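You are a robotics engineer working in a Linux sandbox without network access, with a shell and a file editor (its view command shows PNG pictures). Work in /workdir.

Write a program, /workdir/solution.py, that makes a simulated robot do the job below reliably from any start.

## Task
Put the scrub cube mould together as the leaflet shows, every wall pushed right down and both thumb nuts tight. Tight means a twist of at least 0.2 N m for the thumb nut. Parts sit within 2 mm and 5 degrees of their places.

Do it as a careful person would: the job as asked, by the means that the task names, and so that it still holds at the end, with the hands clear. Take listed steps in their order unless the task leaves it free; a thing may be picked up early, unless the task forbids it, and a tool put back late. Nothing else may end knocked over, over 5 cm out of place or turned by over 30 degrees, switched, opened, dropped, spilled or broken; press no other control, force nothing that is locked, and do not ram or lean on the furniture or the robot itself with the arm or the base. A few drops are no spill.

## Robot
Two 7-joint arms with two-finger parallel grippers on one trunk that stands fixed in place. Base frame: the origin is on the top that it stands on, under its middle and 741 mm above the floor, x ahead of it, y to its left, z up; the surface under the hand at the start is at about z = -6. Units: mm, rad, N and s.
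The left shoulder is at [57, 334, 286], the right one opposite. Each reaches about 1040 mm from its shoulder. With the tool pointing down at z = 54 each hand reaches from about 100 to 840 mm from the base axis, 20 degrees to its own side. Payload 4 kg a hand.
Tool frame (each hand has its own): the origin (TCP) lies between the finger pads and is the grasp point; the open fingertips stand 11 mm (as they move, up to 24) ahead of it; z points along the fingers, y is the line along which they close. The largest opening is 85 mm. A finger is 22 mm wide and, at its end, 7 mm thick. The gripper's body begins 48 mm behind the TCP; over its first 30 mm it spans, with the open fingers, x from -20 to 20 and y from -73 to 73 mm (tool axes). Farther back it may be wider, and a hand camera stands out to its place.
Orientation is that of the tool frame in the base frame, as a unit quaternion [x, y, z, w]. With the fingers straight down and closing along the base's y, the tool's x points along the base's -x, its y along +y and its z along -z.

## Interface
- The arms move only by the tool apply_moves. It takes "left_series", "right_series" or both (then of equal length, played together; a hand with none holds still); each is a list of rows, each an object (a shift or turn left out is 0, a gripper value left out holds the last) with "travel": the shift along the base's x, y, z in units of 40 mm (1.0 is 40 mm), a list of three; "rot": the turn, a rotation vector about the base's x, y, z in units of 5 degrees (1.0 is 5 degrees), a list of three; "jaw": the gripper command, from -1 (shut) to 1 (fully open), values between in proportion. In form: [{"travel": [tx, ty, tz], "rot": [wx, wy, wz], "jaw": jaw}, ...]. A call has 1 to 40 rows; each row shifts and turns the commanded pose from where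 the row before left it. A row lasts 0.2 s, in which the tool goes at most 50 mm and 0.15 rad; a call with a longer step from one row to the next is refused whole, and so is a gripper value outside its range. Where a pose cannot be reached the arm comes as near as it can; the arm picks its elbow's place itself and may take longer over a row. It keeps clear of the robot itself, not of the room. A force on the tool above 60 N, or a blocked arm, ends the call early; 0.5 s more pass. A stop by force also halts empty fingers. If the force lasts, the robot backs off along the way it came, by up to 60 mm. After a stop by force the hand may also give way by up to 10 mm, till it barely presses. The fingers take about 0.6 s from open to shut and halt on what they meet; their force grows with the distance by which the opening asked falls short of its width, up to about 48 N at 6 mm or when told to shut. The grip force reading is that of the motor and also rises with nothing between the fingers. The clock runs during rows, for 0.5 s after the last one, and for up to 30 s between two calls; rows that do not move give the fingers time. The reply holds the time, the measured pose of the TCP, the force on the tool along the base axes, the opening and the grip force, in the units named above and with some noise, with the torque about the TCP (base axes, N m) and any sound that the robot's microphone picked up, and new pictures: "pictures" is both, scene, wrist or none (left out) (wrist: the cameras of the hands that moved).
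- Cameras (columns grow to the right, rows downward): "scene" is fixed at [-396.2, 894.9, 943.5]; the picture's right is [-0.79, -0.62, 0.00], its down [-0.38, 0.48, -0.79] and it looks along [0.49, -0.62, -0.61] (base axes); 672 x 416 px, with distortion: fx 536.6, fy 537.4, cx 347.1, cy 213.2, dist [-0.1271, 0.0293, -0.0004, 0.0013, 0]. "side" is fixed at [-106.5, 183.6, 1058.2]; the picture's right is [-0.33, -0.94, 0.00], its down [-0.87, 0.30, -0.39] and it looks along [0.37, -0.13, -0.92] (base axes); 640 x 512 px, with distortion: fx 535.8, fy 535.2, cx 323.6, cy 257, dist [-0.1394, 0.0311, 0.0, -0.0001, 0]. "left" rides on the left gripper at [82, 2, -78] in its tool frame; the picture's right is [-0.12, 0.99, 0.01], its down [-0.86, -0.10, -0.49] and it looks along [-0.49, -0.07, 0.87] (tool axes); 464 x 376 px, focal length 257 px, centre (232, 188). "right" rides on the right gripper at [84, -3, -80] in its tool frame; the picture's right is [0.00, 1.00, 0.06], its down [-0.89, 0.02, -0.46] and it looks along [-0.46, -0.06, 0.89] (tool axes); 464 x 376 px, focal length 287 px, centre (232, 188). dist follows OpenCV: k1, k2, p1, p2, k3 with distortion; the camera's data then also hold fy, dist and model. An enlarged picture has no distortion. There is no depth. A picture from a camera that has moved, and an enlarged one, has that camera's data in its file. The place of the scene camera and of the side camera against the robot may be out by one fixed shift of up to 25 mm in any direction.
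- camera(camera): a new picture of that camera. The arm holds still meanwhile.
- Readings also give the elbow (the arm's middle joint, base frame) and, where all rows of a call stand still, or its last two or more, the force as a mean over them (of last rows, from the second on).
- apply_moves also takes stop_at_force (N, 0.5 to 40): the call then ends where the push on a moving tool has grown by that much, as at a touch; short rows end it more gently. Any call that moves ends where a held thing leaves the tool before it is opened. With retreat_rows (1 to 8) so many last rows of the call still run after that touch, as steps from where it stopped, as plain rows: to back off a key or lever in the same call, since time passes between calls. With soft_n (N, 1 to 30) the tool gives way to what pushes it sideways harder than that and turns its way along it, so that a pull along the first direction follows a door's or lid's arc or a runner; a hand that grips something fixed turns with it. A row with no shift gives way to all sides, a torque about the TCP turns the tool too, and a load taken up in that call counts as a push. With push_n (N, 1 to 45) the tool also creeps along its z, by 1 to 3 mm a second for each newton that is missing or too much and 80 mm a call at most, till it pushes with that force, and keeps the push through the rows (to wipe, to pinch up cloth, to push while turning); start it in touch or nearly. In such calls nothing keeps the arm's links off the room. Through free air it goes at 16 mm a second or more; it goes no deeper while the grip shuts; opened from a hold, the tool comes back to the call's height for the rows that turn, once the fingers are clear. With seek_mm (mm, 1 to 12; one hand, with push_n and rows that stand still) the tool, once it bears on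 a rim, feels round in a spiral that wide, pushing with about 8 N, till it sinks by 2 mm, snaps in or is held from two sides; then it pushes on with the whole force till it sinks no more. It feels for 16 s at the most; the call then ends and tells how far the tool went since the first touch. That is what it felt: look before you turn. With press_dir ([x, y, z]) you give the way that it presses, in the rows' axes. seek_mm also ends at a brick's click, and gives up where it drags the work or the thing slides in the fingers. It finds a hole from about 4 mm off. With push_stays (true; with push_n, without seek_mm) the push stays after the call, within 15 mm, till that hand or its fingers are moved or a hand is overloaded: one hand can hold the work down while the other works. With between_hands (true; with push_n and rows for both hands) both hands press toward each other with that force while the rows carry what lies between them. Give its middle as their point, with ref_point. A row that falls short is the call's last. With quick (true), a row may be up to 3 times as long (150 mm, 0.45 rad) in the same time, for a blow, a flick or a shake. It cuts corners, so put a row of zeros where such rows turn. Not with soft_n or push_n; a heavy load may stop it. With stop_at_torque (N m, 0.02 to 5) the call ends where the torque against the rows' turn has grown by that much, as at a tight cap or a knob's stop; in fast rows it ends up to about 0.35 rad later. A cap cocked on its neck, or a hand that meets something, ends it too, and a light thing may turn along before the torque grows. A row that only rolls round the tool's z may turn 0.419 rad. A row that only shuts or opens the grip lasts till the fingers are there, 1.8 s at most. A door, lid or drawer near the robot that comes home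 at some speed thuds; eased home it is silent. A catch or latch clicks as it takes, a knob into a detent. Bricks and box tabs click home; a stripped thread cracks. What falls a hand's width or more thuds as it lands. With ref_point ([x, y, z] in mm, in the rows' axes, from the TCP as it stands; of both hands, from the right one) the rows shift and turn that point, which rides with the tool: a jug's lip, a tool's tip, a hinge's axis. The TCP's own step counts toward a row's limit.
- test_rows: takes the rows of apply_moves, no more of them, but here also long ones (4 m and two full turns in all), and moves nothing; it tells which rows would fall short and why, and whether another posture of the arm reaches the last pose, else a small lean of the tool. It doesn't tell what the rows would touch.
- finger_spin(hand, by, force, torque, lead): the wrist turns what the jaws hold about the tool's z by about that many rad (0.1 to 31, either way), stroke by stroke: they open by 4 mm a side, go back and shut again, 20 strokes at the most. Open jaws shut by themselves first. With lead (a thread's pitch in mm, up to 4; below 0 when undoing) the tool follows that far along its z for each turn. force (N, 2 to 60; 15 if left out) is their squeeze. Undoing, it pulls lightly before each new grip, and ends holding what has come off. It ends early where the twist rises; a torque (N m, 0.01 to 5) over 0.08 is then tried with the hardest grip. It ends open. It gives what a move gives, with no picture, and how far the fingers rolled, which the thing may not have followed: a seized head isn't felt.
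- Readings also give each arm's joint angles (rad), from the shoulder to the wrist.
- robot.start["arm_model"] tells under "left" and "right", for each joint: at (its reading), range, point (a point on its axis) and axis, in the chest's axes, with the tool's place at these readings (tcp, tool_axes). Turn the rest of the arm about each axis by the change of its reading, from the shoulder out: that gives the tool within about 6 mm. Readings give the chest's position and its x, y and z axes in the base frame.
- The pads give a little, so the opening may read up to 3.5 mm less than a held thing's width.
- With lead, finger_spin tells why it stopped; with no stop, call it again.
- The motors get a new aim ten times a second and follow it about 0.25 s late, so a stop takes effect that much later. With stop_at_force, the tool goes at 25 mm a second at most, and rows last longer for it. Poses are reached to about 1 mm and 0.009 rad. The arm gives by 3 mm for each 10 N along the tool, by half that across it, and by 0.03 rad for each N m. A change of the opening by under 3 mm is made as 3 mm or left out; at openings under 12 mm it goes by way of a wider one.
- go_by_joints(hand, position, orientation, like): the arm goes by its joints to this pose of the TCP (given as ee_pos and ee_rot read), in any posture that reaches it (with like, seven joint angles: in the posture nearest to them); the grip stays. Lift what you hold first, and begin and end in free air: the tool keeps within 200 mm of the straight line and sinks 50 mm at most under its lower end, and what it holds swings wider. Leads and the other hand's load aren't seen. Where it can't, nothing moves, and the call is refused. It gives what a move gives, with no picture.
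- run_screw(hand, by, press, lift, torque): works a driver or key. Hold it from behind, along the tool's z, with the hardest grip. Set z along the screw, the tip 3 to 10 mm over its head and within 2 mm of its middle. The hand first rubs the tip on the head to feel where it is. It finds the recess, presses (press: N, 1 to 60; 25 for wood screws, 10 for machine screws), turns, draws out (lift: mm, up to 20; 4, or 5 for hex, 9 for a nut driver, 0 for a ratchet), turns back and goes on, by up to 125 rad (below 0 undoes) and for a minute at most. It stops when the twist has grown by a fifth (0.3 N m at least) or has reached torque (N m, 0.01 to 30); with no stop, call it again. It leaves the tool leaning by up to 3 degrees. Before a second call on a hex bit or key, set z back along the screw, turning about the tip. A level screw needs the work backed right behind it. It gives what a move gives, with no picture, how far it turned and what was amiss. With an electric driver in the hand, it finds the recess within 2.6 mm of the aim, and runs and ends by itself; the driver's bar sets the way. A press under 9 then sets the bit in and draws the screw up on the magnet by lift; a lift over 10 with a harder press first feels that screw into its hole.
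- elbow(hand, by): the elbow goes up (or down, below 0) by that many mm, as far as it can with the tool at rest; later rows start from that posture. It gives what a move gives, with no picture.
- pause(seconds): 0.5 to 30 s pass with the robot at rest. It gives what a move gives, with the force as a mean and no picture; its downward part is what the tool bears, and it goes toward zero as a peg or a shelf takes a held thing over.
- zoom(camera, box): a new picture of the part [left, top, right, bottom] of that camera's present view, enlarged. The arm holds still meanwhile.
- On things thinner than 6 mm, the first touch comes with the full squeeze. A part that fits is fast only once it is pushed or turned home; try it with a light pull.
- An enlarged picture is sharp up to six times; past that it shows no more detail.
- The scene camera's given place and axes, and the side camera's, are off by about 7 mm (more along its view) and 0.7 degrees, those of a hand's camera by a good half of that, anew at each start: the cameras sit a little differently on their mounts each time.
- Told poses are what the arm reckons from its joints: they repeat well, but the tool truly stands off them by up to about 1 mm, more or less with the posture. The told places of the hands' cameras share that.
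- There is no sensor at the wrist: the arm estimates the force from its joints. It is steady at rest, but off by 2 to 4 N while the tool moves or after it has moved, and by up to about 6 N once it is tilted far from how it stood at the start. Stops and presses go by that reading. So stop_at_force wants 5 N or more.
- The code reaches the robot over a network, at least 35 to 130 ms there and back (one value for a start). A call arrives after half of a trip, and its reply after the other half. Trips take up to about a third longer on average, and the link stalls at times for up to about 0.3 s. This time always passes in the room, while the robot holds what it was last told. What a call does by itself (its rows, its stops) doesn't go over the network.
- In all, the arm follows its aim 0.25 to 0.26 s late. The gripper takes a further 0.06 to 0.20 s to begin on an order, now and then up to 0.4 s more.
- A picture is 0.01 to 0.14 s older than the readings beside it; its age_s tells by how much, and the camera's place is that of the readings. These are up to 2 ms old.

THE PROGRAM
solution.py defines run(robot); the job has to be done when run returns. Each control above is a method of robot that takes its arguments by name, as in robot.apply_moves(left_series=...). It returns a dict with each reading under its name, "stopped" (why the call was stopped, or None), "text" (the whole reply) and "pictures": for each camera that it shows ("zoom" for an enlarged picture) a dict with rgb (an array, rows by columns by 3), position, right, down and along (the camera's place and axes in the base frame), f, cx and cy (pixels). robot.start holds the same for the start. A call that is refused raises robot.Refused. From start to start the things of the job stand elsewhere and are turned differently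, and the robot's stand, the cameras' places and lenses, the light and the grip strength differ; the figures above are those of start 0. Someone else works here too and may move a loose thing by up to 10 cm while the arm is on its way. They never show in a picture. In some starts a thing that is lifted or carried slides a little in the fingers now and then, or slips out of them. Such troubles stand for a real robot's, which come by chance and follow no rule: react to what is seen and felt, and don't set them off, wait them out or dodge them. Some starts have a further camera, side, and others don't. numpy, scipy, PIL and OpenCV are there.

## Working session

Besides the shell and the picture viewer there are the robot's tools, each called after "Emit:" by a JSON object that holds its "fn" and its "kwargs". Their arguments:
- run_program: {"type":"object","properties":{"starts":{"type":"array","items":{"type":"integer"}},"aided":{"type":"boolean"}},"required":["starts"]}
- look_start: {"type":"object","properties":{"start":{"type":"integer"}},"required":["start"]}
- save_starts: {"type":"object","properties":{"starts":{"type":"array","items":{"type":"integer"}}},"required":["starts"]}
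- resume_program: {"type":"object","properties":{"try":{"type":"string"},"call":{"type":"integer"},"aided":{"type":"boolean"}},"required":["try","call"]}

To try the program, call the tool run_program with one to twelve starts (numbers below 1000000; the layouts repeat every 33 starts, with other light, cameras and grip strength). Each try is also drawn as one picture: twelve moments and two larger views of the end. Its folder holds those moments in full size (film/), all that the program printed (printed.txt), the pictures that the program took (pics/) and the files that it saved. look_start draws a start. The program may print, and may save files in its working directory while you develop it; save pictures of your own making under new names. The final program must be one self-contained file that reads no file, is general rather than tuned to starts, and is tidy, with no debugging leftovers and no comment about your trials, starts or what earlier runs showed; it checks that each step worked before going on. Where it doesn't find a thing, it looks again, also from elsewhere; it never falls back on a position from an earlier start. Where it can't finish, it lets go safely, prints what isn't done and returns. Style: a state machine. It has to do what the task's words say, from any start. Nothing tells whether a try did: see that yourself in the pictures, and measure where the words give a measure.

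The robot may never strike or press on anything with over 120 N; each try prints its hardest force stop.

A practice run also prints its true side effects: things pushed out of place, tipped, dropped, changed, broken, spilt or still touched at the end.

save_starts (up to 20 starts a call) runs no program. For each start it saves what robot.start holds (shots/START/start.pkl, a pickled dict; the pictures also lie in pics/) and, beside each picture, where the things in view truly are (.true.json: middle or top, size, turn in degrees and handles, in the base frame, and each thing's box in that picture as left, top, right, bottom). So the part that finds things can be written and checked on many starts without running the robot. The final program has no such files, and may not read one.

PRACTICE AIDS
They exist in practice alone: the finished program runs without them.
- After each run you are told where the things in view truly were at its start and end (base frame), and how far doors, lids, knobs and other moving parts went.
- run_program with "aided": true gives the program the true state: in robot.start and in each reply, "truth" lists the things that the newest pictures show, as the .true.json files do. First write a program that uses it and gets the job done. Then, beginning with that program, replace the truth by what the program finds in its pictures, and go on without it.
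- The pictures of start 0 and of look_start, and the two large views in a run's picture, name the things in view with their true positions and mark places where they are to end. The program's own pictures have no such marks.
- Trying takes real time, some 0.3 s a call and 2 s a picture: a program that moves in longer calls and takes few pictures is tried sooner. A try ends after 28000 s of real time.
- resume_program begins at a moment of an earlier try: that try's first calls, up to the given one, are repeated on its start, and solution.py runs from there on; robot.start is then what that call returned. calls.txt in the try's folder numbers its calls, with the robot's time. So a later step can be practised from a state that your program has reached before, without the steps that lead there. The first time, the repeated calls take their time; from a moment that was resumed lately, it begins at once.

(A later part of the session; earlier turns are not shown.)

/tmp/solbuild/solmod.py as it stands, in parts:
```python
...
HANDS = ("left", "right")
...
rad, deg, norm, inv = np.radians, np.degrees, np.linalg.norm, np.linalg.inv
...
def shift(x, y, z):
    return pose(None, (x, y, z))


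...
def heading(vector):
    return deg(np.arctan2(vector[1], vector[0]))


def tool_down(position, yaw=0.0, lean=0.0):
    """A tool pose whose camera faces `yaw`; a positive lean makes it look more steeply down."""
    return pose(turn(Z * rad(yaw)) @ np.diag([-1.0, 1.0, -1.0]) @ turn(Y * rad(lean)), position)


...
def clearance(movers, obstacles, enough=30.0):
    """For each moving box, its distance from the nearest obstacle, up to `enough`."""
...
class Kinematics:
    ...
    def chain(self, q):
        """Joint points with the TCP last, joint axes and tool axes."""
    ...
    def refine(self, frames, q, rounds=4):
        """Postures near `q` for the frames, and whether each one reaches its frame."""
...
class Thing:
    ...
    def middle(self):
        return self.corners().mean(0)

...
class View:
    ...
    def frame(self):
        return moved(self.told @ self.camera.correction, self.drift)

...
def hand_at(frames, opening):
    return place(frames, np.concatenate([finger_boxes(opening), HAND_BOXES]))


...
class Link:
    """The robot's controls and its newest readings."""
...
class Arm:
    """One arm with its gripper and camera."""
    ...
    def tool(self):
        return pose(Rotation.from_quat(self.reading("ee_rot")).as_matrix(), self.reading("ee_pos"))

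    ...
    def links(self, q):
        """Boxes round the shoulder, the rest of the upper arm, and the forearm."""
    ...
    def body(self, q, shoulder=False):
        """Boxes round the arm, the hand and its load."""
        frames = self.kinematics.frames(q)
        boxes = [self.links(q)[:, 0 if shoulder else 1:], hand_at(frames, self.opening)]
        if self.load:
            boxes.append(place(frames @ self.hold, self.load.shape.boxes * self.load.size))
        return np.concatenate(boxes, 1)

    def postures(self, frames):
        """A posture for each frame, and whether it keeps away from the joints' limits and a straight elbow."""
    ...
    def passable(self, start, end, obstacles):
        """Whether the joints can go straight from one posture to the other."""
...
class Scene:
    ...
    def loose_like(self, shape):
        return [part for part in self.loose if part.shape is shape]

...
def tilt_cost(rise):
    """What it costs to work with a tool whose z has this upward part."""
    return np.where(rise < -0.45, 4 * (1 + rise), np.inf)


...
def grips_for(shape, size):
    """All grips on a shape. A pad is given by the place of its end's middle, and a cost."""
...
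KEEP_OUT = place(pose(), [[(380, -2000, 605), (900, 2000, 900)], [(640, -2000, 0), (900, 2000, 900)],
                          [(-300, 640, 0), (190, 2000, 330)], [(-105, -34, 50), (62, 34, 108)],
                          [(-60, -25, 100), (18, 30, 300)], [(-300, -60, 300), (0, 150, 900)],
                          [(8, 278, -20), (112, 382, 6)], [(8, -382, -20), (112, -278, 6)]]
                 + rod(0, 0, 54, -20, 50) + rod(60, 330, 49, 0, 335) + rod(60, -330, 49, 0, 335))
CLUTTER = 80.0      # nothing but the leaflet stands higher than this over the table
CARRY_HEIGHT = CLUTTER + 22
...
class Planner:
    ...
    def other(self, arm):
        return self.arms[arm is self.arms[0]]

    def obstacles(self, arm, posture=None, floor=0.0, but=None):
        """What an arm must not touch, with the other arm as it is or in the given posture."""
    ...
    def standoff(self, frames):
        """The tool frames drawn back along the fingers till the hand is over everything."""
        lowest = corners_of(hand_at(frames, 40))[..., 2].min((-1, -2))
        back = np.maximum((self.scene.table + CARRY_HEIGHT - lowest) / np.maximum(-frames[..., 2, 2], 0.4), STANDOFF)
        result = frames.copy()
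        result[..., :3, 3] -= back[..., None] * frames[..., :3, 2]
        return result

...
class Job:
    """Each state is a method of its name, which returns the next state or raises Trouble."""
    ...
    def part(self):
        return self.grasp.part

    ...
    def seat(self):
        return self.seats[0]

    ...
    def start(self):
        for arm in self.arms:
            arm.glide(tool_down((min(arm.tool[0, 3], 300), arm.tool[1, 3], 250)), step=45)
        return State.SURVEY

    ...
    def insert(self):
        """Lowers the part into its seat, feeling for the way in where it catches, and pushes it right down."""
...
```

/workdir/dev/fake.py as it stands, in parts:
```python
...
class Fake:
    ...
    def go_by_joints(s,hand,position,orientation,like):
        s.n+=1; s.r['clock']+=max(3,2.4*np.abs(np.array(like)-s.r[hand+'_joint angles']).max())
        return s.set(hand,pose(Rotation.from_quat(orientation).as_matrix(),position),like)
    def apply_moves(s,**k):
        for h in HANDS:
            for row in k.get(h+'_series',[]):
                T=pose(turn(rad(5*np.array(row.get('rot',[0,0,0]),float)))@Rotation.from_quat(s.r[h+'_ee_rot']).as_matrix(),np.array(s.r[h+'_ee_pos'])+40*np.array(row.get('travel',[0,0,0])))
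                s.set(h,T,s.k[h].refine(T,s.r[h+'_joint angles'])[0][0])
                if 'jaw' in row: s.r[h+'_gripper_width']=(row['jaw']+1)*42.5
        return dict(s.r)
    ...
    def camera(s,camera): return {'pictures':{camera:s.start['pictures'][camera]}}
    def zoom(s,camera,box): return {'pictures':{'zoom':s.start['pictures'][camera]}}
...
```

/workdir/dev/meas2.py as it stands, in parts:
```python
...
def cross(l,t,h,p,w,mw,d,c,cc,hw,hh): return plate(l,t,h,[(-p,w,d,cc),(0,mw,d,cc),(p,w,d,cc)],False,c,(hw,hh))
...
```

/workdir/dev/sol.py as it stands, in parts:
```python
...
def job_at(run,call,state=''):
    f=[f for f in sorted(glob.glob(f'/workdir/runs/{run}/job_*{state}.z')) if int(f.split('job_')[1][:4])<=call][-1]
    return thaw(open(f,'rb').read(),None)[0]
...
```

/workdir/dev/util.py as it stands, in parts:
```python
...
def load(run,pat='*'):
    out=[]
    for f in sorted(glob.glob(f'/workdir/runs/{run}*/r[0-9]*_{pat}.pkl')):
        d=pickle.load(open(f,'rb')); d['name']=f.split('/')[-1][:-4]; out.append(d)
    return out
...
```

View /workdir/runs/021_start25/film/00_0s.png

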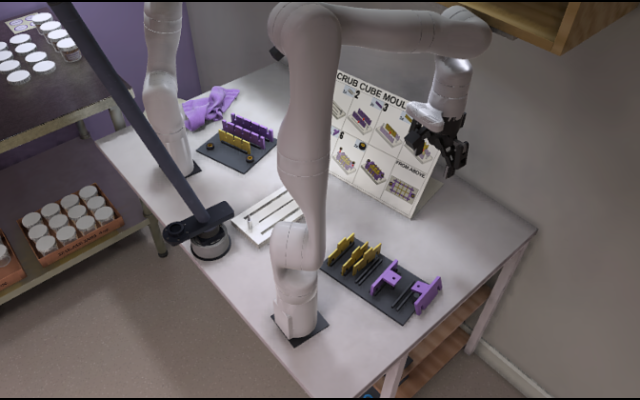

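```bash
cd /workdir && head -3 runs/021_start25/log.txt | cut -c1-600; python - <<'E'
import sys; sys.path.insert(0,'dev')
from sol import *
import pickle
class R: pass
for n in list(range(35))+[66]:
    d=pickle.load(open(f'shots/{n}/start.pkl','rb'))
    r=R(); r.start=d
    link=Link(r)
    out=[]
    for name in HANDS:
        a=Arm(link,name)
        P=a.kinematics.chain(a.joints)[0][0]
        c=clearance(a.body(a.joints),KEEP_OUT[:1],200).min()
        out.append(f"{name[0]} tcp {a.tool[:3,3].round()} wrist z {P[5,2]:.0f} elbow {P[3].round()} clr {c:.0f}")
    print(n,' | '.join(out))
E
```

```text
[0|0] START
[0|0]    . apply l 1.2 {} [299.2, 76.8, 250.0] F [-0.9, 1.3, 0.4] Tz -0.06 w 85.2 
[1|0]    . apply r 3.5 {} [423.7, -335.2, 325.9] F [0.0, 0.8, -0.1] Tz 0.08 w 85.2  the right wrist leant on something, up to 63 N hardest press of base, trunk or arm so far: 62 N stops so far: 1 stopped in row 1 (right hand): the arm was blocked (hand on something outside); the commanded pose is now the measured one
0 l tcp [471. 272. 257.] wrist z 566 elbow [242. 477. 635.] clr -41 | r tcp [ 431. -159.  242.] wrist z 552 elbow [ 214. -349.  677.] clr -18
1 l tcp [460. 289. 262.] wrist z 572 elbow [180. 373. 687.] clr -39 | r tcp [ 434. -153.  252.] wrist z 561 elbow [ 209. -339.  679.] clr -25
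2 l tcp [298. 742. 221.] wrist z 531 elbow [202. 470. 656.] clr 54 | r tcp [454. -71. 221.] wrist z 530 elbow [ 252. -276.  656.] clr -19
3 l tcp [373. -48. 279.] wrist z 589 elbow [184. 191. 663.] clr -31 | r tcp [ 163. -656.  352.] wrist z 662 elbow [  54. -364.  705.] clr 163
4 l tcp [487. 240. 220.] wrist z 530 elbow [256. 418. 648.] clr -26 | r tcp [ 437. -144.  274.] wrist z 584 elbow [ 205. -334.  681.] clr -40
5 l tcp [376.  -4. 226.] wrist z 535 elbow [178. 200. 668.] clr 6 | r tcp [ 276. -369.  308.] wrist z 617 elbow [  28. -184.  679.] clr 44
6 l tcp [375. -32. 229.] wrist z 539 elbow [184. 186. 661.] clr 5 | r tcp [ 373. -396.  320.] wrist z 630 elbow [  74. -335.  707.] clr -41
7 l tcp [447. 108. 268.] wrist z 577 elbow [194. 264. 679.] clr -43 | r tcp [ 319. -199.  282.] wrist z 592 elbow [  61. -336.  707.] clr -1
8 l tcp [375. -35. 303.] wrist z 613 elbow [174. 202. 670.] clr -52 | r tcp [ 406. -532.  275.] wrist z 585 elbow [ 178. -343.  689.] clr -33
9 l tcp [454.  70. 245.] wrist z 554 elbow [244. 279. 661.] clr -29 | r tcp [ 412. -355.  324.] wrist z 633 elbow [ 155. -537.  640.] clr -84
10 l tcp [376.   0. 220.] wrist z 530 elbow [194. 216. 668.] clr 9 | r tcp [ 214. -775.  288.] wrist z 599 elbow [ 146. -477.  671.] clr 110
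11 l tcp [501. 212. 214.] wrist z 524 elbow [271. 390. 645.] clr -27 | r tcp [ 338. -166.  277.] wrist z 587 elbow [ 101. -337.  705.] clr -10
12 l tcp [372. -55. 222.] wrist z 532 elbow [202. 181. 653.] clr 10 | r tcp [ 351. -517.  286.] wrist z 596 elbow [ 114. -341.  703.] clr -24
13 l tcp [407. 214. 250.] wrist z 560 elbow [190. 408. 678.] clr -12 | r tcp [ 362. -102.  353.] wrist z 663 elbow [ 131. -312.  700.] clr -44
14 l tcp [356. 123. 349.] wrist z 658 elbow [116. 323. 703.] clr -37 | r tcp [ 413. -201.  305.] wrist z 614 elbow [ 172. -389.  687.] clr -59
15 l tcp [452. -83. 276.] wrist z 585 elbow [186.  84. 603.] clr -39 | r tcp [ 360. -513.  339.] wrist z 648 elbow [ 106. -338.  704.] clr -38
16 l tcp [334. 172. 346.] wrist z 655 elbow [ 70. 332. 707.] clr -13 | r tcp [ 344. -151.  352.] wrist z 661 elbow [  90. -330.  706.] clr -24
17 l tcp [360. 699. 270.] wrist z 579 elbow [208. 437. 665.] clr -14 | r tcp [370. -67. 286.] wrist z 595 elbow [ 160. -280.  691.] clr -34
18 l tcp [372. -58. 273.] wrist z 582 elbow [185. 183. 660.] clr -25 | r tcp [ 309. -340.  287.] wrist z 596 elbow [ 103. -575.  626.] clr 7
19 l tcp [442. 317. 255.] wrist z 565 elbow [258. 573. 567.] clr -19 | r tcp [450. -95. 245.] wrist z 555 elbow [ 241. -302.  665.] clr -28
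20 l tcp [347. 145. 347.] wrist z 656 elbow [ 99. 331. 705.] clr -28 | r tcp [ 326. -188.  284.] wrist z 593 elbow [  71. -333.  707.] clr -8
21 l tcp [375. -30. 298.] wrist z 608 elbow [162. 192. 670.] clr -50 | r tcp [ 254. -753.  280.] wrist z 590 elbow [  91. -497.  671.] clr 71
22 l tcp [375. -23. 274.] wrist z 583 elbow [216. 236. 665.] clr -25 | r tcp [ 193. -650.  335.] wrist z 644 elbow [  84. -361.  705.] clr 131
23 l tcp [375. -30. 274.] wrist z 584 elbow [187. 207. 668.] clr -27 | r tcp [ 473. -565.  289.] wrist z 598 elbow [ 240. -365.  665.] clr -57
24 l tcp [376.  14. 252.] wrist z 561 elbow [194. 244. 675.] clr -10 | r tcp [ 449. -390.  265.] wrist z 574 elbow [ 220. -188.  648.] clr -41
25 l tcp [369.  76. 348.] wrist z 657 elbow [146. 294. 696.] clr -52 | r tcp [ 425. -339.  327.] wrist z 637 elbow [ 122. -279.  699.] clr -81
26 l tcp [374. -47. 225.] wrist z 534 elbow [236. 212. 649.] clr 7 | r tcp [ 255. -382.  352.] wrist z 662 elbow [  22. -172.  674.] clr 65
27 l tcp [376.  18. 293.] wrist z 602 elbow [164. 235. 683.] clr -44 | r tcp [ 400. -483.  318.] wrist z 628 elbow [ 141. -319.  699.] clr -64
28 l tcp [374.  41. 328.] wrist z 637 elbow [173. 277. 688.] clr -59 | r tcp [ 484. -403.  282.] wrist z 592 elbow [ 221. -576.  587.] clr -45
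29 l tcp [445. 117. 246.] wrist z 556 elbow [229. 315. 671.] clr -27 | r tcp [ 322. -195.  274.] wrist z 583 elbow [  67. -334.  707.] clr -0
30 l tcp [388. 247. 350.] wrist z 659 elbow [199. 498. 646.] clr -77 | r tcp [ 433. -154.  245.] wrist z 554 elbow [ 212. -339.  678.] clr -21
31 l tcp [371.  65. 290.] wrist z 599 elbow [165. 285. 691.] clr -36 | r tcp [ 561. -369.  240.] wrist z 550 elbow [ 303. -198.  603.] clr -37
32 l tcp [362. 104. 347.] wrist z 657 elbow [100. 272. 701.] clr -39 | r tcp [ 326. -188.  313.] wrist z 622 elbow [  61. -335.  707.] clr -6
33 l tcp [418. 191. 263.] wrist z 573 elbow [181. 362. 688.] clr -25 | r tcp [ 433. -156.  265.] wrist z 575 elbow [ 156. -254.  688.] clr -38
34 l tcp [393. 237. 284.] wrist z 593 elbow [192. 469. 661.] clr -39 | r tcp [ 361. -106.  344.] wrist z 654 elbow [ 130. -314.  701.] clr -44
66 l tcp [346. 147. 349.] wrist z 659 elbow [ 98. 334. 705.] clr -27 | r tcp [ 429. -166.  250.] wrist z 559 elbow [ 209. -356.  679.] clr -21
```

```bash
cd /workdir && python - <<'E'
import cv2,numpy as np
a=cv2.imread('runs/021_start25/pics/000_scene.png'); b=cv2.imread('runs/021_start25/pics/000_side.png'); c=cv2.imread('runs/021_start25/film/00_0s.png')
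h=416
b=cv2.resize(b,None,fx=h/b.shape[0],fy=h/b.shape[0]); a=cv2.resize(a,None,fx=h/a.shape[0],fy=h/a.shape[0])
c=cv2.resize(c[0:150,380:600],None,fx=h/150,fy=h/150,interpolation=cv2.INTER_CUBIC)
cv2.imwrite('/tmp/m.png',np.hstack([a,b,c]))
E
cat runs/021_start25/pics/000_scene.json; cat runs/021_start25/pics/000_side.json; grep -l "leant" runs/0{17,18,21}_*/log.txt; cat dev/dbg.py
```

```text
{"position": [-285.1, -840.1, 1063.2], "right": [0.8147, -0.5799, 0.0], "down": [-0.41, -0.576, -0.7072], "along": [0.4101, 0.5762, -0.707], "f": 520.8, "cx": 328.1, "cy": 199.5, "fy": 520.4, "dist": [-0.0618, 0.0261, -0.0005, 0.0004, 0], "model": "radial", "age_s": 0.076}{"position": [-26.7, -29.8, 1086.4], "right": [0.0462, -0.9989, 0.0], "down": [-0.9653, -0.0447, -0.2575], "along": [0.2572, 0.0119, -0.9663], "f": 599.1, "cx": 319.9, "cy": 267.3, "fy": 600.4, "dist": [-0.1156, 0.0219, 0.0009, 0.0004, 0], "model": "radial", "age_s": 0.095}runs/021_start25/log.txt
import pickle, time
np.set_printoptions(precision=2, suppress=True, linewidth=200)
DEBUG = dict(n=0, tag='')
def record(link, control, arguments, reply):
    if control in ('camera', 'zoom'):
        p = list(reply['pictures'].values())[0]
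        last = {k: v for k, v in link.readings.items() if k not in ('pictures', 'truth', 'arm_model', 'text')}
        if DEBUG['n'] == 0:
            pickle.dump(link.robot.start, open('start.pkl', 'wb'))
        pickle.dump(dict(pic=p, hand=arguments['camera'], last=last, truth=reply.get('truth')), open(f"r{DEBUG['n']:03d}_{DEBUG['tag']}.pkl", 'wb'))
        DEBUG['n'] += 1
    elif control != 'pause':
        h = arguments.get('hand') or ('left' if 'left_series' in arguments else 'right')
        o = {k: v for k, v in arguments.items() if k not in ('hand', 'left_series', 'right_series', 'like', 'orientation', 'position')}
        extra = [l[:300] for l in reply.get('text', '').split('\n') if l and not l.startswith(('left', 'right', 'chest', 'clock'))]
        dq = np.abs(np.array(reply[h + '_joint angles']) - arguments['like']).max().round(2) if 'like' in arguments else ''
        note('   .', control[:5], h[0], reply.get('clock'), o, reply.get(h + '_ee_pos'), 'F', reply.get(h + '_force'), 'Tz', reply.get(h + '_wrist_torque', [0] * 3)[2], 'w', reply.get(h + '_gripper_width'), dq, *extra)
    DEBUG['calls'] = DEBUG.get('calls', 0) + 1
def note(*a):
    with open('log.txt', 'a') as f:
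        print(f"[{DEBUG.get('calls', 0)}|{DEBUG['n']}]", *[round(float(v), 2) if isinstance(v, (float, np.floating)) else v for v in a], file=f)
RESUME = None
STOP = -1
class Enough(Exception): pass
import io, base64, zlib
def _named():
    g = globals()
    d = {k: v for k, v in g.items() if isinstance(v, (type, Shape))}
    d.update({f'seat{i}': v for i, v in enumerate(SEATS)}); d.update({f'board{i}': v for i, v in enumerate(BOARDS)})
    d.update({'state' + v.name: v for v in State})
    return d
def checkpoint(job, state):
    note(state.name); DEBUG['tag'] = state.name.lower().replace('_', '')
    ids = {id(v): k for k, v in _named().items()}; ids[id(job.link.robot)] = 'robot'; ids[id(job.overview)] = 'list'
    ids[id(job.link.readings.get('pictures'))] = 'list'
    if job.grasp: ids[id(job.grasp.grips)] = ('grips', PARTS.index(job.part.shape), float(job.part.size), grips_for(job.part.shape, job.part.size).index(job.grasp.grips))
    f = io.BytesIO(); p = pickle.Pickler(f); p.persistent_id = lambda o: ids.get(id(o)) if o is not None else None
    p.dump((job, state, CHANCE.bit_generator.state))
    open(f"job_{DEBUG.get('calls', 0):04d}_{state.name}.z", 'wb').write(zlib.compress(f.getvalue()))
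    if len(job.seats) <= STOP: raise Enough
def thaw(data, robot):
    names = _named(); names['robot'] = robot
    u = pickle.Unpickler(io.BytesIO(zlib.decompress(data))); u.persistent_load = lambda k: [] if k == 'list' else grips_for(PARTS[k[1]], k[2])[k[3]] if k[0] == 'grips' else names[k]
    job, state, CHANCE.bit_generator.state = u.load()
    for a in job.arms: a.__dict__.setdefault('trail', deque(maxlen=8))
    return job, state
def resume(robot):
    job, state = thaw(base64.b64decode(RESUME), robot)
    note('resumed', job.link.readings['clock'], robot.start.get('clock'))
    state = globals().get('tweak', lambda j, s: s)(job, state)
    with suppress(Enough):
        job.run(state)
```

View /tmp/m.png

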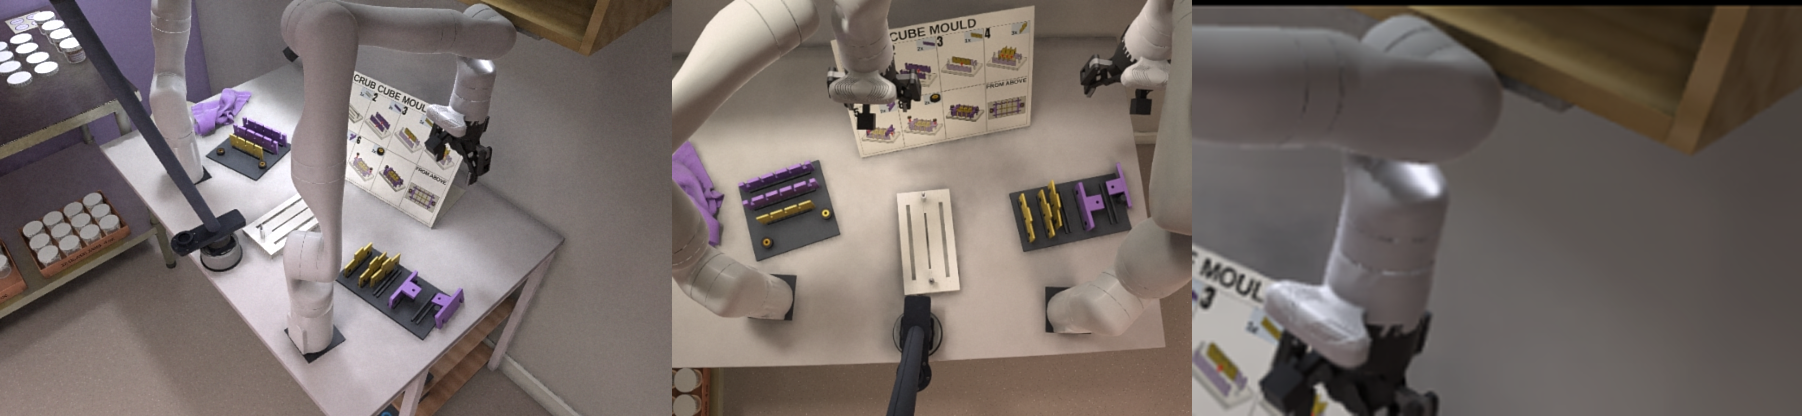

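```bash
cd /workdir && cat > solution.py <<'E'
import numpy as np
from scipy.spatial.transform import Rotation
def show(tag,r):
    print(tag,r['right_ee_pos'],r['right_elbow'],r['right_joint angles'],r['stopped'],[l for l in r['text'].split('\n') if 'leant' in l])
def run(robot):
    show('start',robot.start)
    z=np.array([0,-1,0.15]);z/=np.linalg.norm(z); y=np.cross(z,[0,0,-1]);y/=np.linalg.norm(y); x=np.cross(y,z)
    try:
        r=robot.go_by_joints(hand='left',position=[390,-20,350],orientation=Rotation.from_matrix(np.c_[x,y,z]).as_quat().tolist())
        print(r['left_ee_pos'],r['stopped'])
    except robot.Refused as e: print(e)
    robot.camera(camera='left')
    robot.zoom(camera='scene',box=[420,0,620,124])
    for d in ([0,0,-.1],[0,0,-.1],[0,0,-.1],[0,0,.3],[-.1,0,0],[-.1,0,0],[-.1,0,0],[-.1,0,0],[-.2,0,0]):
        r=robot.apply_moves(right_series=[{'travel':[v/2 for v in d]}]*2)
        show(str(d),r)
E
```

```text
(no output)
```

Emit:
{"fn": "resume_program", "kwargs": {"try": "021_start25", "call": 1}}

```text
start 25: the program ran to its end; ended at 10 s after 12 calls; force stops 0; side effects: none; picture: runs/022_start25/film.png
truly, at the start (base frame, mm): mould base middle [206.0, -12.0, 33.0], turned 8.0 degrees; side wall middle [296.0, 330.0, 28.0], turned 111.0 degrees; long divider middle [253.0, 313.0, 28.0], turned 111.0 degrees; side wall middle [338.0, 346.0, 28.0], turned 111.0 degrees; cross divider middle [265.0, -235.0, 32.0], turned -166.0 degrees; cross divider middle [276.0, -279.0, 32.0], turned -166.0 degrees; cross divider middle [300.0, -299.0, 32.0], turned -171.0 degrees; end wall middle [302.0, -384.0, 24.0], turned -166.0 degrees; end wall middle [352.0, -453.0, 10.0], turned 13.0 degrees; thumb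 nut middle [184.0, 354.0, 12.0], turned 96.0 degrees; thumb nut middle [258.0, 224.0, 12.0], turned -114.0 degrees; mould leaflet middle [548.0, -22.0, 128.0], turned -76.0 degrees; divider board middle [292.0, -343.0, 16.0], turned -76.0 degrees; wall board middle [267.0, 319.0, 5.0], turned -69.0 degrees
truly, at the end (base frame, mm): mould base middle [206.0, -12.0, 33.0], turned 8.0 degrees; side wall middle [296.0, 330.0, 28.0], turned 111.0 degrees; long divider middle [253.0, 313.0, 28.0], turned 111.0 degrees; side wall middle [338.0, 346.0, 28.0], turned 111.0 degrees; cross divider middle [265.0, -235.0, 32.0], turned -166.0 degrees; cross divider middle [276.0, -279.0, 32.0], turned -166.0 degrees; cross divider middle [300.0, -299.0, 32.0], turned -171.0 degrees; end wall middle [302.0, -384.0, 24.0], turned -166.0 degrees; end wall middle [352.0, -453.0, 10.0], turned 13.0 degrees; thumb nut middle [184.0, 354.0, 12.0], turned 96.0 degrees; thumb nut middle [258.0, 224.0, 12.0], turned -114.0 degrees; mould leaflet middle [548.0, -22.0, 128.0], turned -76.0 degrees; divider board middle [292.0, -343.0, 16.0], turned -76.0 degrees; wall board middle [267.0, 319.0, 5.0], turned -69.0 degrees
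start [424.9, -338.9, 326.5] [122.1, -279.0, 699.0] [0.785, 0.18, 0.979, 1.67, -0.15, 1.372, -2.925] None []
it found no way there; nothing moved
[0, 0, -0.1] [424.8, -339.0, 322.4] [122.9, -278.0, 699.1] [0.784, 0.182, 0.977, 1.682, -0.154, 1.36, -2.922] None []
[0, 0, -0.1] [425.0, -339.0, 318.7] [123.9, -277.9, 697.9] [0.782, 0.185, 0.977, 1.691, -0.155, 1.347, -2.92] None []
[0, 0, -0.1] [425.3, -339.2, 314.8] [126.1, -277.1, 698.1] [0.778, 0.188, 0.976, 1.702, -0.161, 1.337, -2.915] None []
[0, 0, 0.3] [424.9, -338.9, 326.7] [122.2, -280.1, 699.1] [0.785, 0.176, 0.977, 1.672, -0.148, 1.37, -2.927] None []
[-0.1, 0, 0] [420.6, -338.8, 326.6] [117.1, -282.9, 699.9] [0.794, 0.164, 0.976, 1.682, -0.138, 1.368, -2.937] None []
[-0.1, 0, 0] [416.6, -338.9, 326.5] [113.1, -287.0, 701.0] [0.805, 0.15, 0.976, 1.693, -0.126, 1.363, -2.95] None []
[-0.1, 0, 0] [412.8, -338.7, 326.7] [109.0, -290.0, 702.0] [0.813, 0.136, 0.974, 1.703, -0.115, 1.361, -2.962] None []
[-0.1, 0, 0] [408.8, -339.1, 326.1] [103.9, -294.0, 703.0] [0.824, 0.122, 0.972, 1.716, -0.103, 1.356, -2.974] None []
[-0.2, 0, 0] [401.2, -338.7, 326.6] [95.8, -302.0, 704.1] [0.841, 0.094, 0.967, 1.735, -0.079, 1.351, -3.0] None []
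```

```bash
cd /workdir && python - <<'E'
import sys; sys.path.insert(0,'dev')
from sol import *
for c in (0,2,4,6,8):
    j=job_at('021_start25',c); a=j.arms[1]
    print(c,a.joints,j.link.readings['right_elbow'],a.tool[:3,3],a.tool[:3,2], heading(a.tool[:3,1]))
print(a.kinematics.low,a.kinematics.high)
class R: pass
for n in list(range(35))+[66]:
    d=pickle.load(open(f'shots/{n}/start.pkl','rb'))
    print(n,np.array(d['left_joint angles']),np.array(d['right_joint angles']))
E
ls runs/022_start25/pics
```

```text
0 [ 0.79  0.18  0.98  1.67 -0.15  1.37 -2.92] [122.1, -279.0, 699.0] [ 424.9 -338.9  326.6] [ 0.  0. -1.] 90.0
2 [ 1.09  0.47  1.65  1.68 -0.47  1.5  -2.53] [160.9, -161.8, 658.2] [ 423.7 -335.2  325.9] [ 0. -0. -1.] 90.45813324502016
4 [ 1.09  0.46  1.63  1.69 -0.46  1.5  -2.49] [160.1, -166.1, 660.1] [ 424.  -334.9  324.3] [ 0.  0. -1.] 93.0934585387312
6 [ 1.03  0.44  1.58  1.69 -0.44  1.49 -2.4 ] [165.1, -177.3, 664.1] [ 421.8 -344.   318.6] [-0.01  0.01 -1.  ] 98.25620338706756
8 [ 0.94  0.43  1.5   1.7  -0.42  1.47 -2.26] [175.0, -192.1, 666.0] [ 420.5 -360.2  309.6] [-0.04  0.02 -1.  ] 105.14592081387677
[-3.05 -2.2  -3.05  0.03 -3.05 -2.04 -3.05] [3.05 2.2  3.05 2.53 3.05 2.04 3.05]
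0 [-0.64  0.6  -1.26  1.64  0.59  1.33  2.43] [-0.08  0.39 -0.7   1.7   0.27  1.16  2.44]
1 [-0.29  0.31 -0.52  1.68  0.17  1.19  2.88] [-0.02  0.37 -0.63  1.67  0.23  1.18  2.47]
2 [-0.75  0.49  0.46  1.54 -0.23  1.16 -1.89] [ 0.3   0.5  -0.43  1.53  0.22  1.16  2.37]
3 [ 0.87  0.46 -0.    1.35  0.    1.33  2.26] [-1.57  0.09 -0.34  1.63  0.03  1.43 -1.91]
4 [-0.38  0.55 -0.91  1.65  0.46  1.18  2.5 ] [ 0.02  0.36 -0.61  1.59  0.21  1.25  2.48]
5 [ 0.86  0.43  0.08  1.58 -0.04  1.14  2.37] [-1.41 -0.35 -0.83  2.01 -0.26  1.38 -2.48]
6 [ 0.89  0.47  0.06  1.5  -0.03  1.17  2.31] [ 0.05  0.03  0.27  1.79 -0.01  1.32 -2.92]
7 [ 0.5   0.36 -0.03  1.54  0.01  1.24  2.61] [ 0.4  -0.   -0.06  1.95  0.    1.2   2.68]
8 [ 0.87  0.42  0.03  1.33 -0.01  1.39  2.29] [-0.05  0.28  0.62  1.68 -0.17  1.24 -2.43]
9 [ 0.3   0.48 -0.43  1.49  0.2   1.22  2.39] [ 1.95 -0.58  1.41  1.72  0.58  1.54  2.54]
10 [ 0.74  0.43 -0.1   1.6   0.04  1.11  2.29] [-1.01  0.41  0.35  1.42 -0.14  1.34 -1.77]
11 [-0.24  0.56 -0.79  1.59  0.42  1.16  2.5 ] [-0.01  0.11 -0.59  1.87  0.07  1.18  2.54]
12 [ 0.83  0.51 -0.08  1.45  0.04  1.18  2.22] [-0.08  0.12  0.56  1.81 -0.07  1.22 -2.48]
13 [-0.48  0.38 -1.08  1.8   0.36  1.18  2.43] [ 0.34  0.18 -0.38  1.52  0.07  1.45  2.43]
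14 [ 0.23  0.14 -0.43  1.59  0.06  1.43  2.47] [-0.42  0.32 -1.01  1.65  0.27  1.33  2.5 ]
15 [ 1.12  0.71  0.69  1.04  2.72 -1.52 -0.54] [-0.03  0.1   0.59  1.67 -0.06  1.39 -2.52]
16 [ 0.37  0.02 -0.15  1.71  0.    1.41  2.62] [ 0.19  0.07 -0.4   1.64  0.03  1.43  2.55]
17 [-0.59  0.44  0.46  1.45 -0.2   1.3  -2.08] [ 0.52  0.27 -0.24  1.62  0.07  1.26  2.38]
18 [ 0.89  0.48  0.01  1.34 -0.    1.32  2.25] [ 1.71 -0.64  1.04  2.05  0.55  1.47  2.31]
19 [ 2.22 -0.85  1.4   1.8   0.84  1.55  2.21] [ 0.18  0.46 -0.53  1.54  0.24  1.21  2.38]
20 [ 0.13  0.1  -0.49  1.64  0.05  1.41  2.52] [ 0.27  0.03 -0.23  1.92  0.01  1.2   2.65]
21 [ 0.96  0.42  0.18  1.36 -0.07  1.37  2.35] [-1.35  0.42 -0.31  1.44  0.13  1.31 -2.11]
22 [ 0.57  0.45 -0.41  1.42  0.18  1.31  2.15] [-0.76  0.08  0.47  1.69 -0.04  1.38 -1.91]
23 [ 0.8   0.43 -0.08  1.41  0.04  1.3   2.26] [-0.16  0.44  0.56  1.41 -0.23  1.36 -2.41]
24 [ 0.61  0.39 -0.25  1.57  0.1   1.2   2.27] [ 0.78  0.52  1.41  1.74 -0.53  1.34 -2.4 ]
25 [ 0.46  0.23 -0.29  1.48  0.07  1.45  2.39] [ 0.79  0.18  0.98  1.67 -0.15  1.37 -2.92]
26 [ 0.62  0.53 -0.41  1.46  0.22  1.19  2.08] [-1.38 -0.39 -0.67  1.92 -0.24  1.54 -2.39]
27 [ 0.78  0.34  0.01  1.49 -0.    1.31  2.37] [ 0.22  0.18  0.78  1.67 -0.13  1.34 -2.56]
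28 [ 0.48  0.3  -0.36  1.45  0.11  1.41  2.3 ] [-0.95  0.79 -1.53  1.53  0.79  1.57  2.57]
29 [ 0.13  0.42 -0.55  1.59  0.23  1.19  2.42] [ 0.27  0.02 -0.2   1.96  0.    1.17  2.66]
30 [ 2.21 -0.56  1.33  1.68  0.54  1.6   2.23] [-0.02  0.38 -0.63  1.68  0.24  1.16  2.47]
31 [ 0.46  0.28 -0.33  1.61  0.09  1.27  2.35] [ 0.53  0.7   1.13  1.42 -0.64  1.41 -2.54]
32 [ 1.06  0.16  0.51  1.57 -0.08  1.43  2.59] [ 0.43 -0.   -0.05  1.84  0.    1.3   2.66]
33 [-0.2   0.31 -0.75  1.73  0.23  1.19  2.54] [ 0.71  0.29  0.37  1.67 -0.11  1.2   2.82]
34 [-0.76  0.49 -1.48  1.78  0.5   1.35  2.31] [ 0.31  0.18 -0.39  1.56  0.07  1.42  2.43]
66 [ 0.06  0.1  -0.56  1.64  0.05  1.42  2.52] [-0.13  0.38 -0.75  1.7   0.27  1.18  2.45]
003_left.json
003_left.png
004_zoom.json
004_zoom.png
```

```bash
cd /workdir && cat dev/ed.py && cat > dev/t29.py <<'E'
import sys; sys.path.insert(0,'dev')
from sol import *
class R: pass
for n in list(range(35))+[66]:
    r=R(); r.start=pickle.load(open(f'shots/{n}/start.pkl','rb'))
    j=Job(r); out=[]
    for a in j.arms:
        x,y,z=a.tool[:3,3]
        q=a.kinematics.refine(tool_down((min(x,300),y,min(z,250))),a.joints,15)[0][0]
        q=np.clip(q,a.kinematics.low+.1,a.kinematics.high-.1)
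        path=np.linspace(a.joints,q,21); P,A,_=a.kinematics.chain(path)
        sw=deg(np.arccos(np.clip(A[:,5]@A[0,5],-1,1)))
        out.append(f"{a.passable(a.joints,q,j.planner.obstacles(a,floor=CLUTTER))} dq {np.abs(q-a.joints).max():.2f} first {(P[2,5]-P[0,5]).round()} sw {sw[2]:.0f} {sw[-1]:.0f}")
    print(n,' | '.join(out))
E
python dev/t29.py | cut -c1-150 | awk 'NR%1==0' | sed -E 's/ +/ /g'
```

```text
def sub(f,a,b):
    f="/workdir/src/"+[n for n in __import__("os").listdir("/workdir/src") if n.startswith(f+"_")][0]
    s=open(f).read(); assert s.count(a)==1,(f,a,s.count(a)); open(f,"w").write(s.replace(a,b))
def span(f,a,b,new):
    """replace from the start of a up to (not including) b"""
    f="/workdir/src/"+[n for n in __import__("os").listdir("/workdir/src") if n.startswith(f+"_")][0]
    s=open(f).read(); assert s.count(a)==1,(f,a,s.count(a)); i=s.index(a); j=s.index(b,i+1) if b else len(s)
    open(f,"w").write(s[:i]+new+s[j:])
0 False dq 0.69 first [-19. 6. 6.] sw 0 3 | True dq 0.32 first [-13. 0. 2.] sw 0 1
1 True dq 0.44 first [-16. 1. 2.] sw 1 11 | True dq 0.32 first [-13. 1. 2.] sw 0 2
2 True dq 0.00 first [ 0. -0. -0.] sw 0 0 | True dq 0.38 first [-15. 2. 1.] sw 1 12
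3 True dq 0.22 first [-7. -1. -3.] sw 1 8 | True dq 0.33 first [ 0. -2. -10.] sw 0 2
4 True dq 0.50 first [-20. 5. 8.] sw 1 13 | True dq 0.38 first [-14. 1. -1.] sw 1 4
5 True dq 0.16 first [-8. -1. 0.] sw 1 8 | True dq 0.22 first [ 1. -0. -6.] sw 0 3
6 True dq 0.16 first [-8. -1. 0.] sw 1 8 | True dq 0.34 first [-7. -1. -7.] sw 0 1
7 True dq 0.39 first [-15. -2. -1.] sw 1 13 | True dq 0.12 first [-2. 0. -3.] sw 0 2
8 True dq 0.28 first [-7. -1. -5.] sw 1 8 | True dq 0.30 first [-11. -1. -2.] sw 1 4
9 True dq 0.37 first [-15. -2. 1.] sw 1 11 | True dq 0.45 first [-10. -0. -7.] sw 1 7
10 True dq 0.16 first [-8. -1. 0.] sw 1 8 | True dq 0.11 first [ 0. -0. -4.] sw 0 1
11 True dq 0.55 first [-20. 2. 6.] sw 1 3 | True dq 0.14 first [-4. 0. -3.] sw 0 2
12 True dq 0.15 first [-7. -1. 0.] sw 1 7 | True dq 0.19 first [-5. -0. -4.] sw 0 3
13 False dq 0.41 first [-12. 3. 4.] sw 2 17 | True dq 0.39 first [ -5. 2. -11.] sw 1 7
14 True dq 0.36 first [ -4. -1. -10.] sw 1 6 | True dq 0.40 first [-12. -0. -3.] sw 0 7
15 True dq 0.45 first [-15. -3. -2.] sw 1 12 | True dq 0.35 first [-5. -1. -9.] sw 0 4
16 True dq 0.32 first [ -2. -1. -10.] sw 0 4 | True dq 0.35 first [ -3. 1. -11.] sw 0 5
17 True dq 0.16 first [-6. 1. -2.] sw 1 6 | True dq 0.23 first [-7. 1. -4.] sw 1 7
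18 True dq 0.20 first [-7. -1. -2.] sw 1 7 | True dq 0.11 first [-1. -0. -4.] sw 0 2
19 False dq 0.37 first [-14. 1. 2.] sw 1 9 | True dq 0.36 first [-15. 2. 2.] sw 1 9
20 True dq 0.34 first [ -4. -1. -10.] sw 0 5 | True dq 0.13 first [-2. 0. -3.] sw 0 2
21 True dq 0.27 first [-7. -1. -5.] sw 1 8 | True dq 0.09 first [ 0. -0. -3.] sw 0 1
22 True dq 0.21 first [-8. -1. -2.] sw 1 8 | True dq 0.27 first [ 1. -1. -9.] sw 0 3
23 True dq 0.21 first [-7. -1. -2.] sw 1 8 | True dq 0.52 first [-17. -3. -2.] sw 1 10
24 True dq 0.16 first [-8. -1. 0.] sw 1 7 | False dq 0.70 first [-16. 4. 4.] sw 1 2
25 True dq 0.38 first [ -6. -2. -10.] sw 1 8 | True dq 0.50 first [-13. -0. -6.] sw 2 25
26 True dq 0.15 first [-7. -1. 0.] sw 1 7 | True dq 0.37 first [ 2. -1. -11.] sw 0 2
27 True dq 0.26 first [-7. -1. -4.] sw 1 8 | True dq 0.40 first [-10. -1. -6.] sw 0 0
28 True dq 0.34 first [-7. -1. -8.] sw 1 8 | True dq 0.58 first [-18. -4. -1.] sw 1 5
29 True dq 0.35 first [-14. -1. 2.] sw 1 7 | True dq 0.10 first [-2. 0. -2.] sw 0 2
30 True dq 0.46 first [ -8. -2. -10.] sw 1 9 | True dq 0.32 first [-13. 1. 2.] sw 0 2
31 True dq 0.24 first [-7. -1. -4.] sw 1 7 | False dq 1.04 first [-27. 13. 13.] sw 2 4
32 True dq 0.37 first [ -5. -1. -10.] sw 1 7 | True dq 0.22 first [-2. 0. -6.] sw 0 3
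33 True dq 0.31 first [-12. 0. 1.] sw 0 4 | True dq 0.35 first [-13. 2. -1.] sw 2 16
34 True dq 0.31 first [-10. 1. -2.] sw 0 2 | True dq 0.36 first [ -5. 1. -10.] sw 1 7
66 True dq 0.35 first [ -3. -1. -10.] sw 0 5 | True dq 0.31 first [-13. 0. 2.] sw 0 1
```

```bash
cd /workdir && cat > dev/t30.py <<'E'
import sys; sys.path.insert(0,'dev')
from sol import *
def why(j,part):
    P=j.planner
    for k,g in enumerate(grips_for(part.shape,part.size)):
        for arm in j.arms:
            F=part.frame@g.frames; F=F[np.isfinite(tilt_cost(F[:,2,2]))]
            ob=P.obstacles(arm,P.rests[P.other(arm)],but=part); out=[len(F)]
            ok=np.ones(len(F),bool)
            for name,W in (('at',F),('b20',F@shift(0,0,-20)),('so',P.standoff(F)),('lift',shift(0,0,CARRY_HEIGHT)@F),('l20',shift(0,0,20)@F)):
                if not ok.any(): break
                a=clearance(hand_at(W,g.opening),ob,6).min(1)>.5; q,b=arm.postures(W); c=clearance(arm.links(q)[:,1:],ob,6).min(1)>=6
                out.append(f"{name} {(ok&a).sum()}/{(ok&a&b).sum()}/{(ok&a&b&c).sum()}"); ok&=a&b&c
            print(k,round(g.width),round(g.opening),arm.name,*out)
if __name__=='__main__':
    j=job_at(sys.argv[1],int(sys.argv[2]),'PICK')
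    for p in j.scene.loose_like(j.seat.shape): print(p.middle()); why(j,p)
E
python dev/t30.py 021_start13 575; grep -n -E "TROUBLE|take in|grasp thumb" runs/021_start9/log.txt | tail -14 | cut -c1-220
```

```text
[205.97 440.85   7.31]
0 27 39 left 468 at 0/0/0
0 27 39 right 468 at 0/0/0
1 27 34 left 468 at 0/0/0
1 27 34 right 468 at 0/0/0
2 27 39 left 156 at 0/0/0
2 27 39 right 156 at 0/0/0
3 27 34 left 156 at 0/0/0
3 27 34 right 156 at 0/0/0
56:[89|27] take in
64:[99|30] take in thumb [185. 205.  -2.] up 1.00 0.93/228; thumb [163. 352.   2.] up 0.72 0.86/117;
65:[99|30] take in
303:[315|70] TROUBLE the right arm was stopped: stopped in row 4 (right hand): the held thing left the tool; the commanded pose is now the measured one
314:[328|73] take in end w [ 374. -446.    1.] up 0.61 0.92/553;
315:[328|73] take in
349:[356|78] grasp thumb nut right 41.3 [184.63 205.25  -1.73] grip [-0.   -0.   31.15] [ 0.  0. -1.] 38.77
508:[512|91] TROUBLE no grip reaches the thumb nut
517:[523|94] take in thumb [162. 350.   2.] up 0.72 0.88/174;
518:[523|94] take in
521:[523|94] grasp thumb nut right 53.89 [162.46 350.32   2.42] grip [ 5.97 10.34 24.25] [-0.43 -0.75 -0.5 ] 38.77
549:[551|98] take in thumb [449. 354.   5.] up -0.01 0.90/174;
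550:[551|98] take in
553:[551|98] grasp thumb nut right 44.92 [449.01 354.08   5.06] grip [ 0.   16.27 19.75] [-0.   -0.87 -0.5 ] 38.77
```

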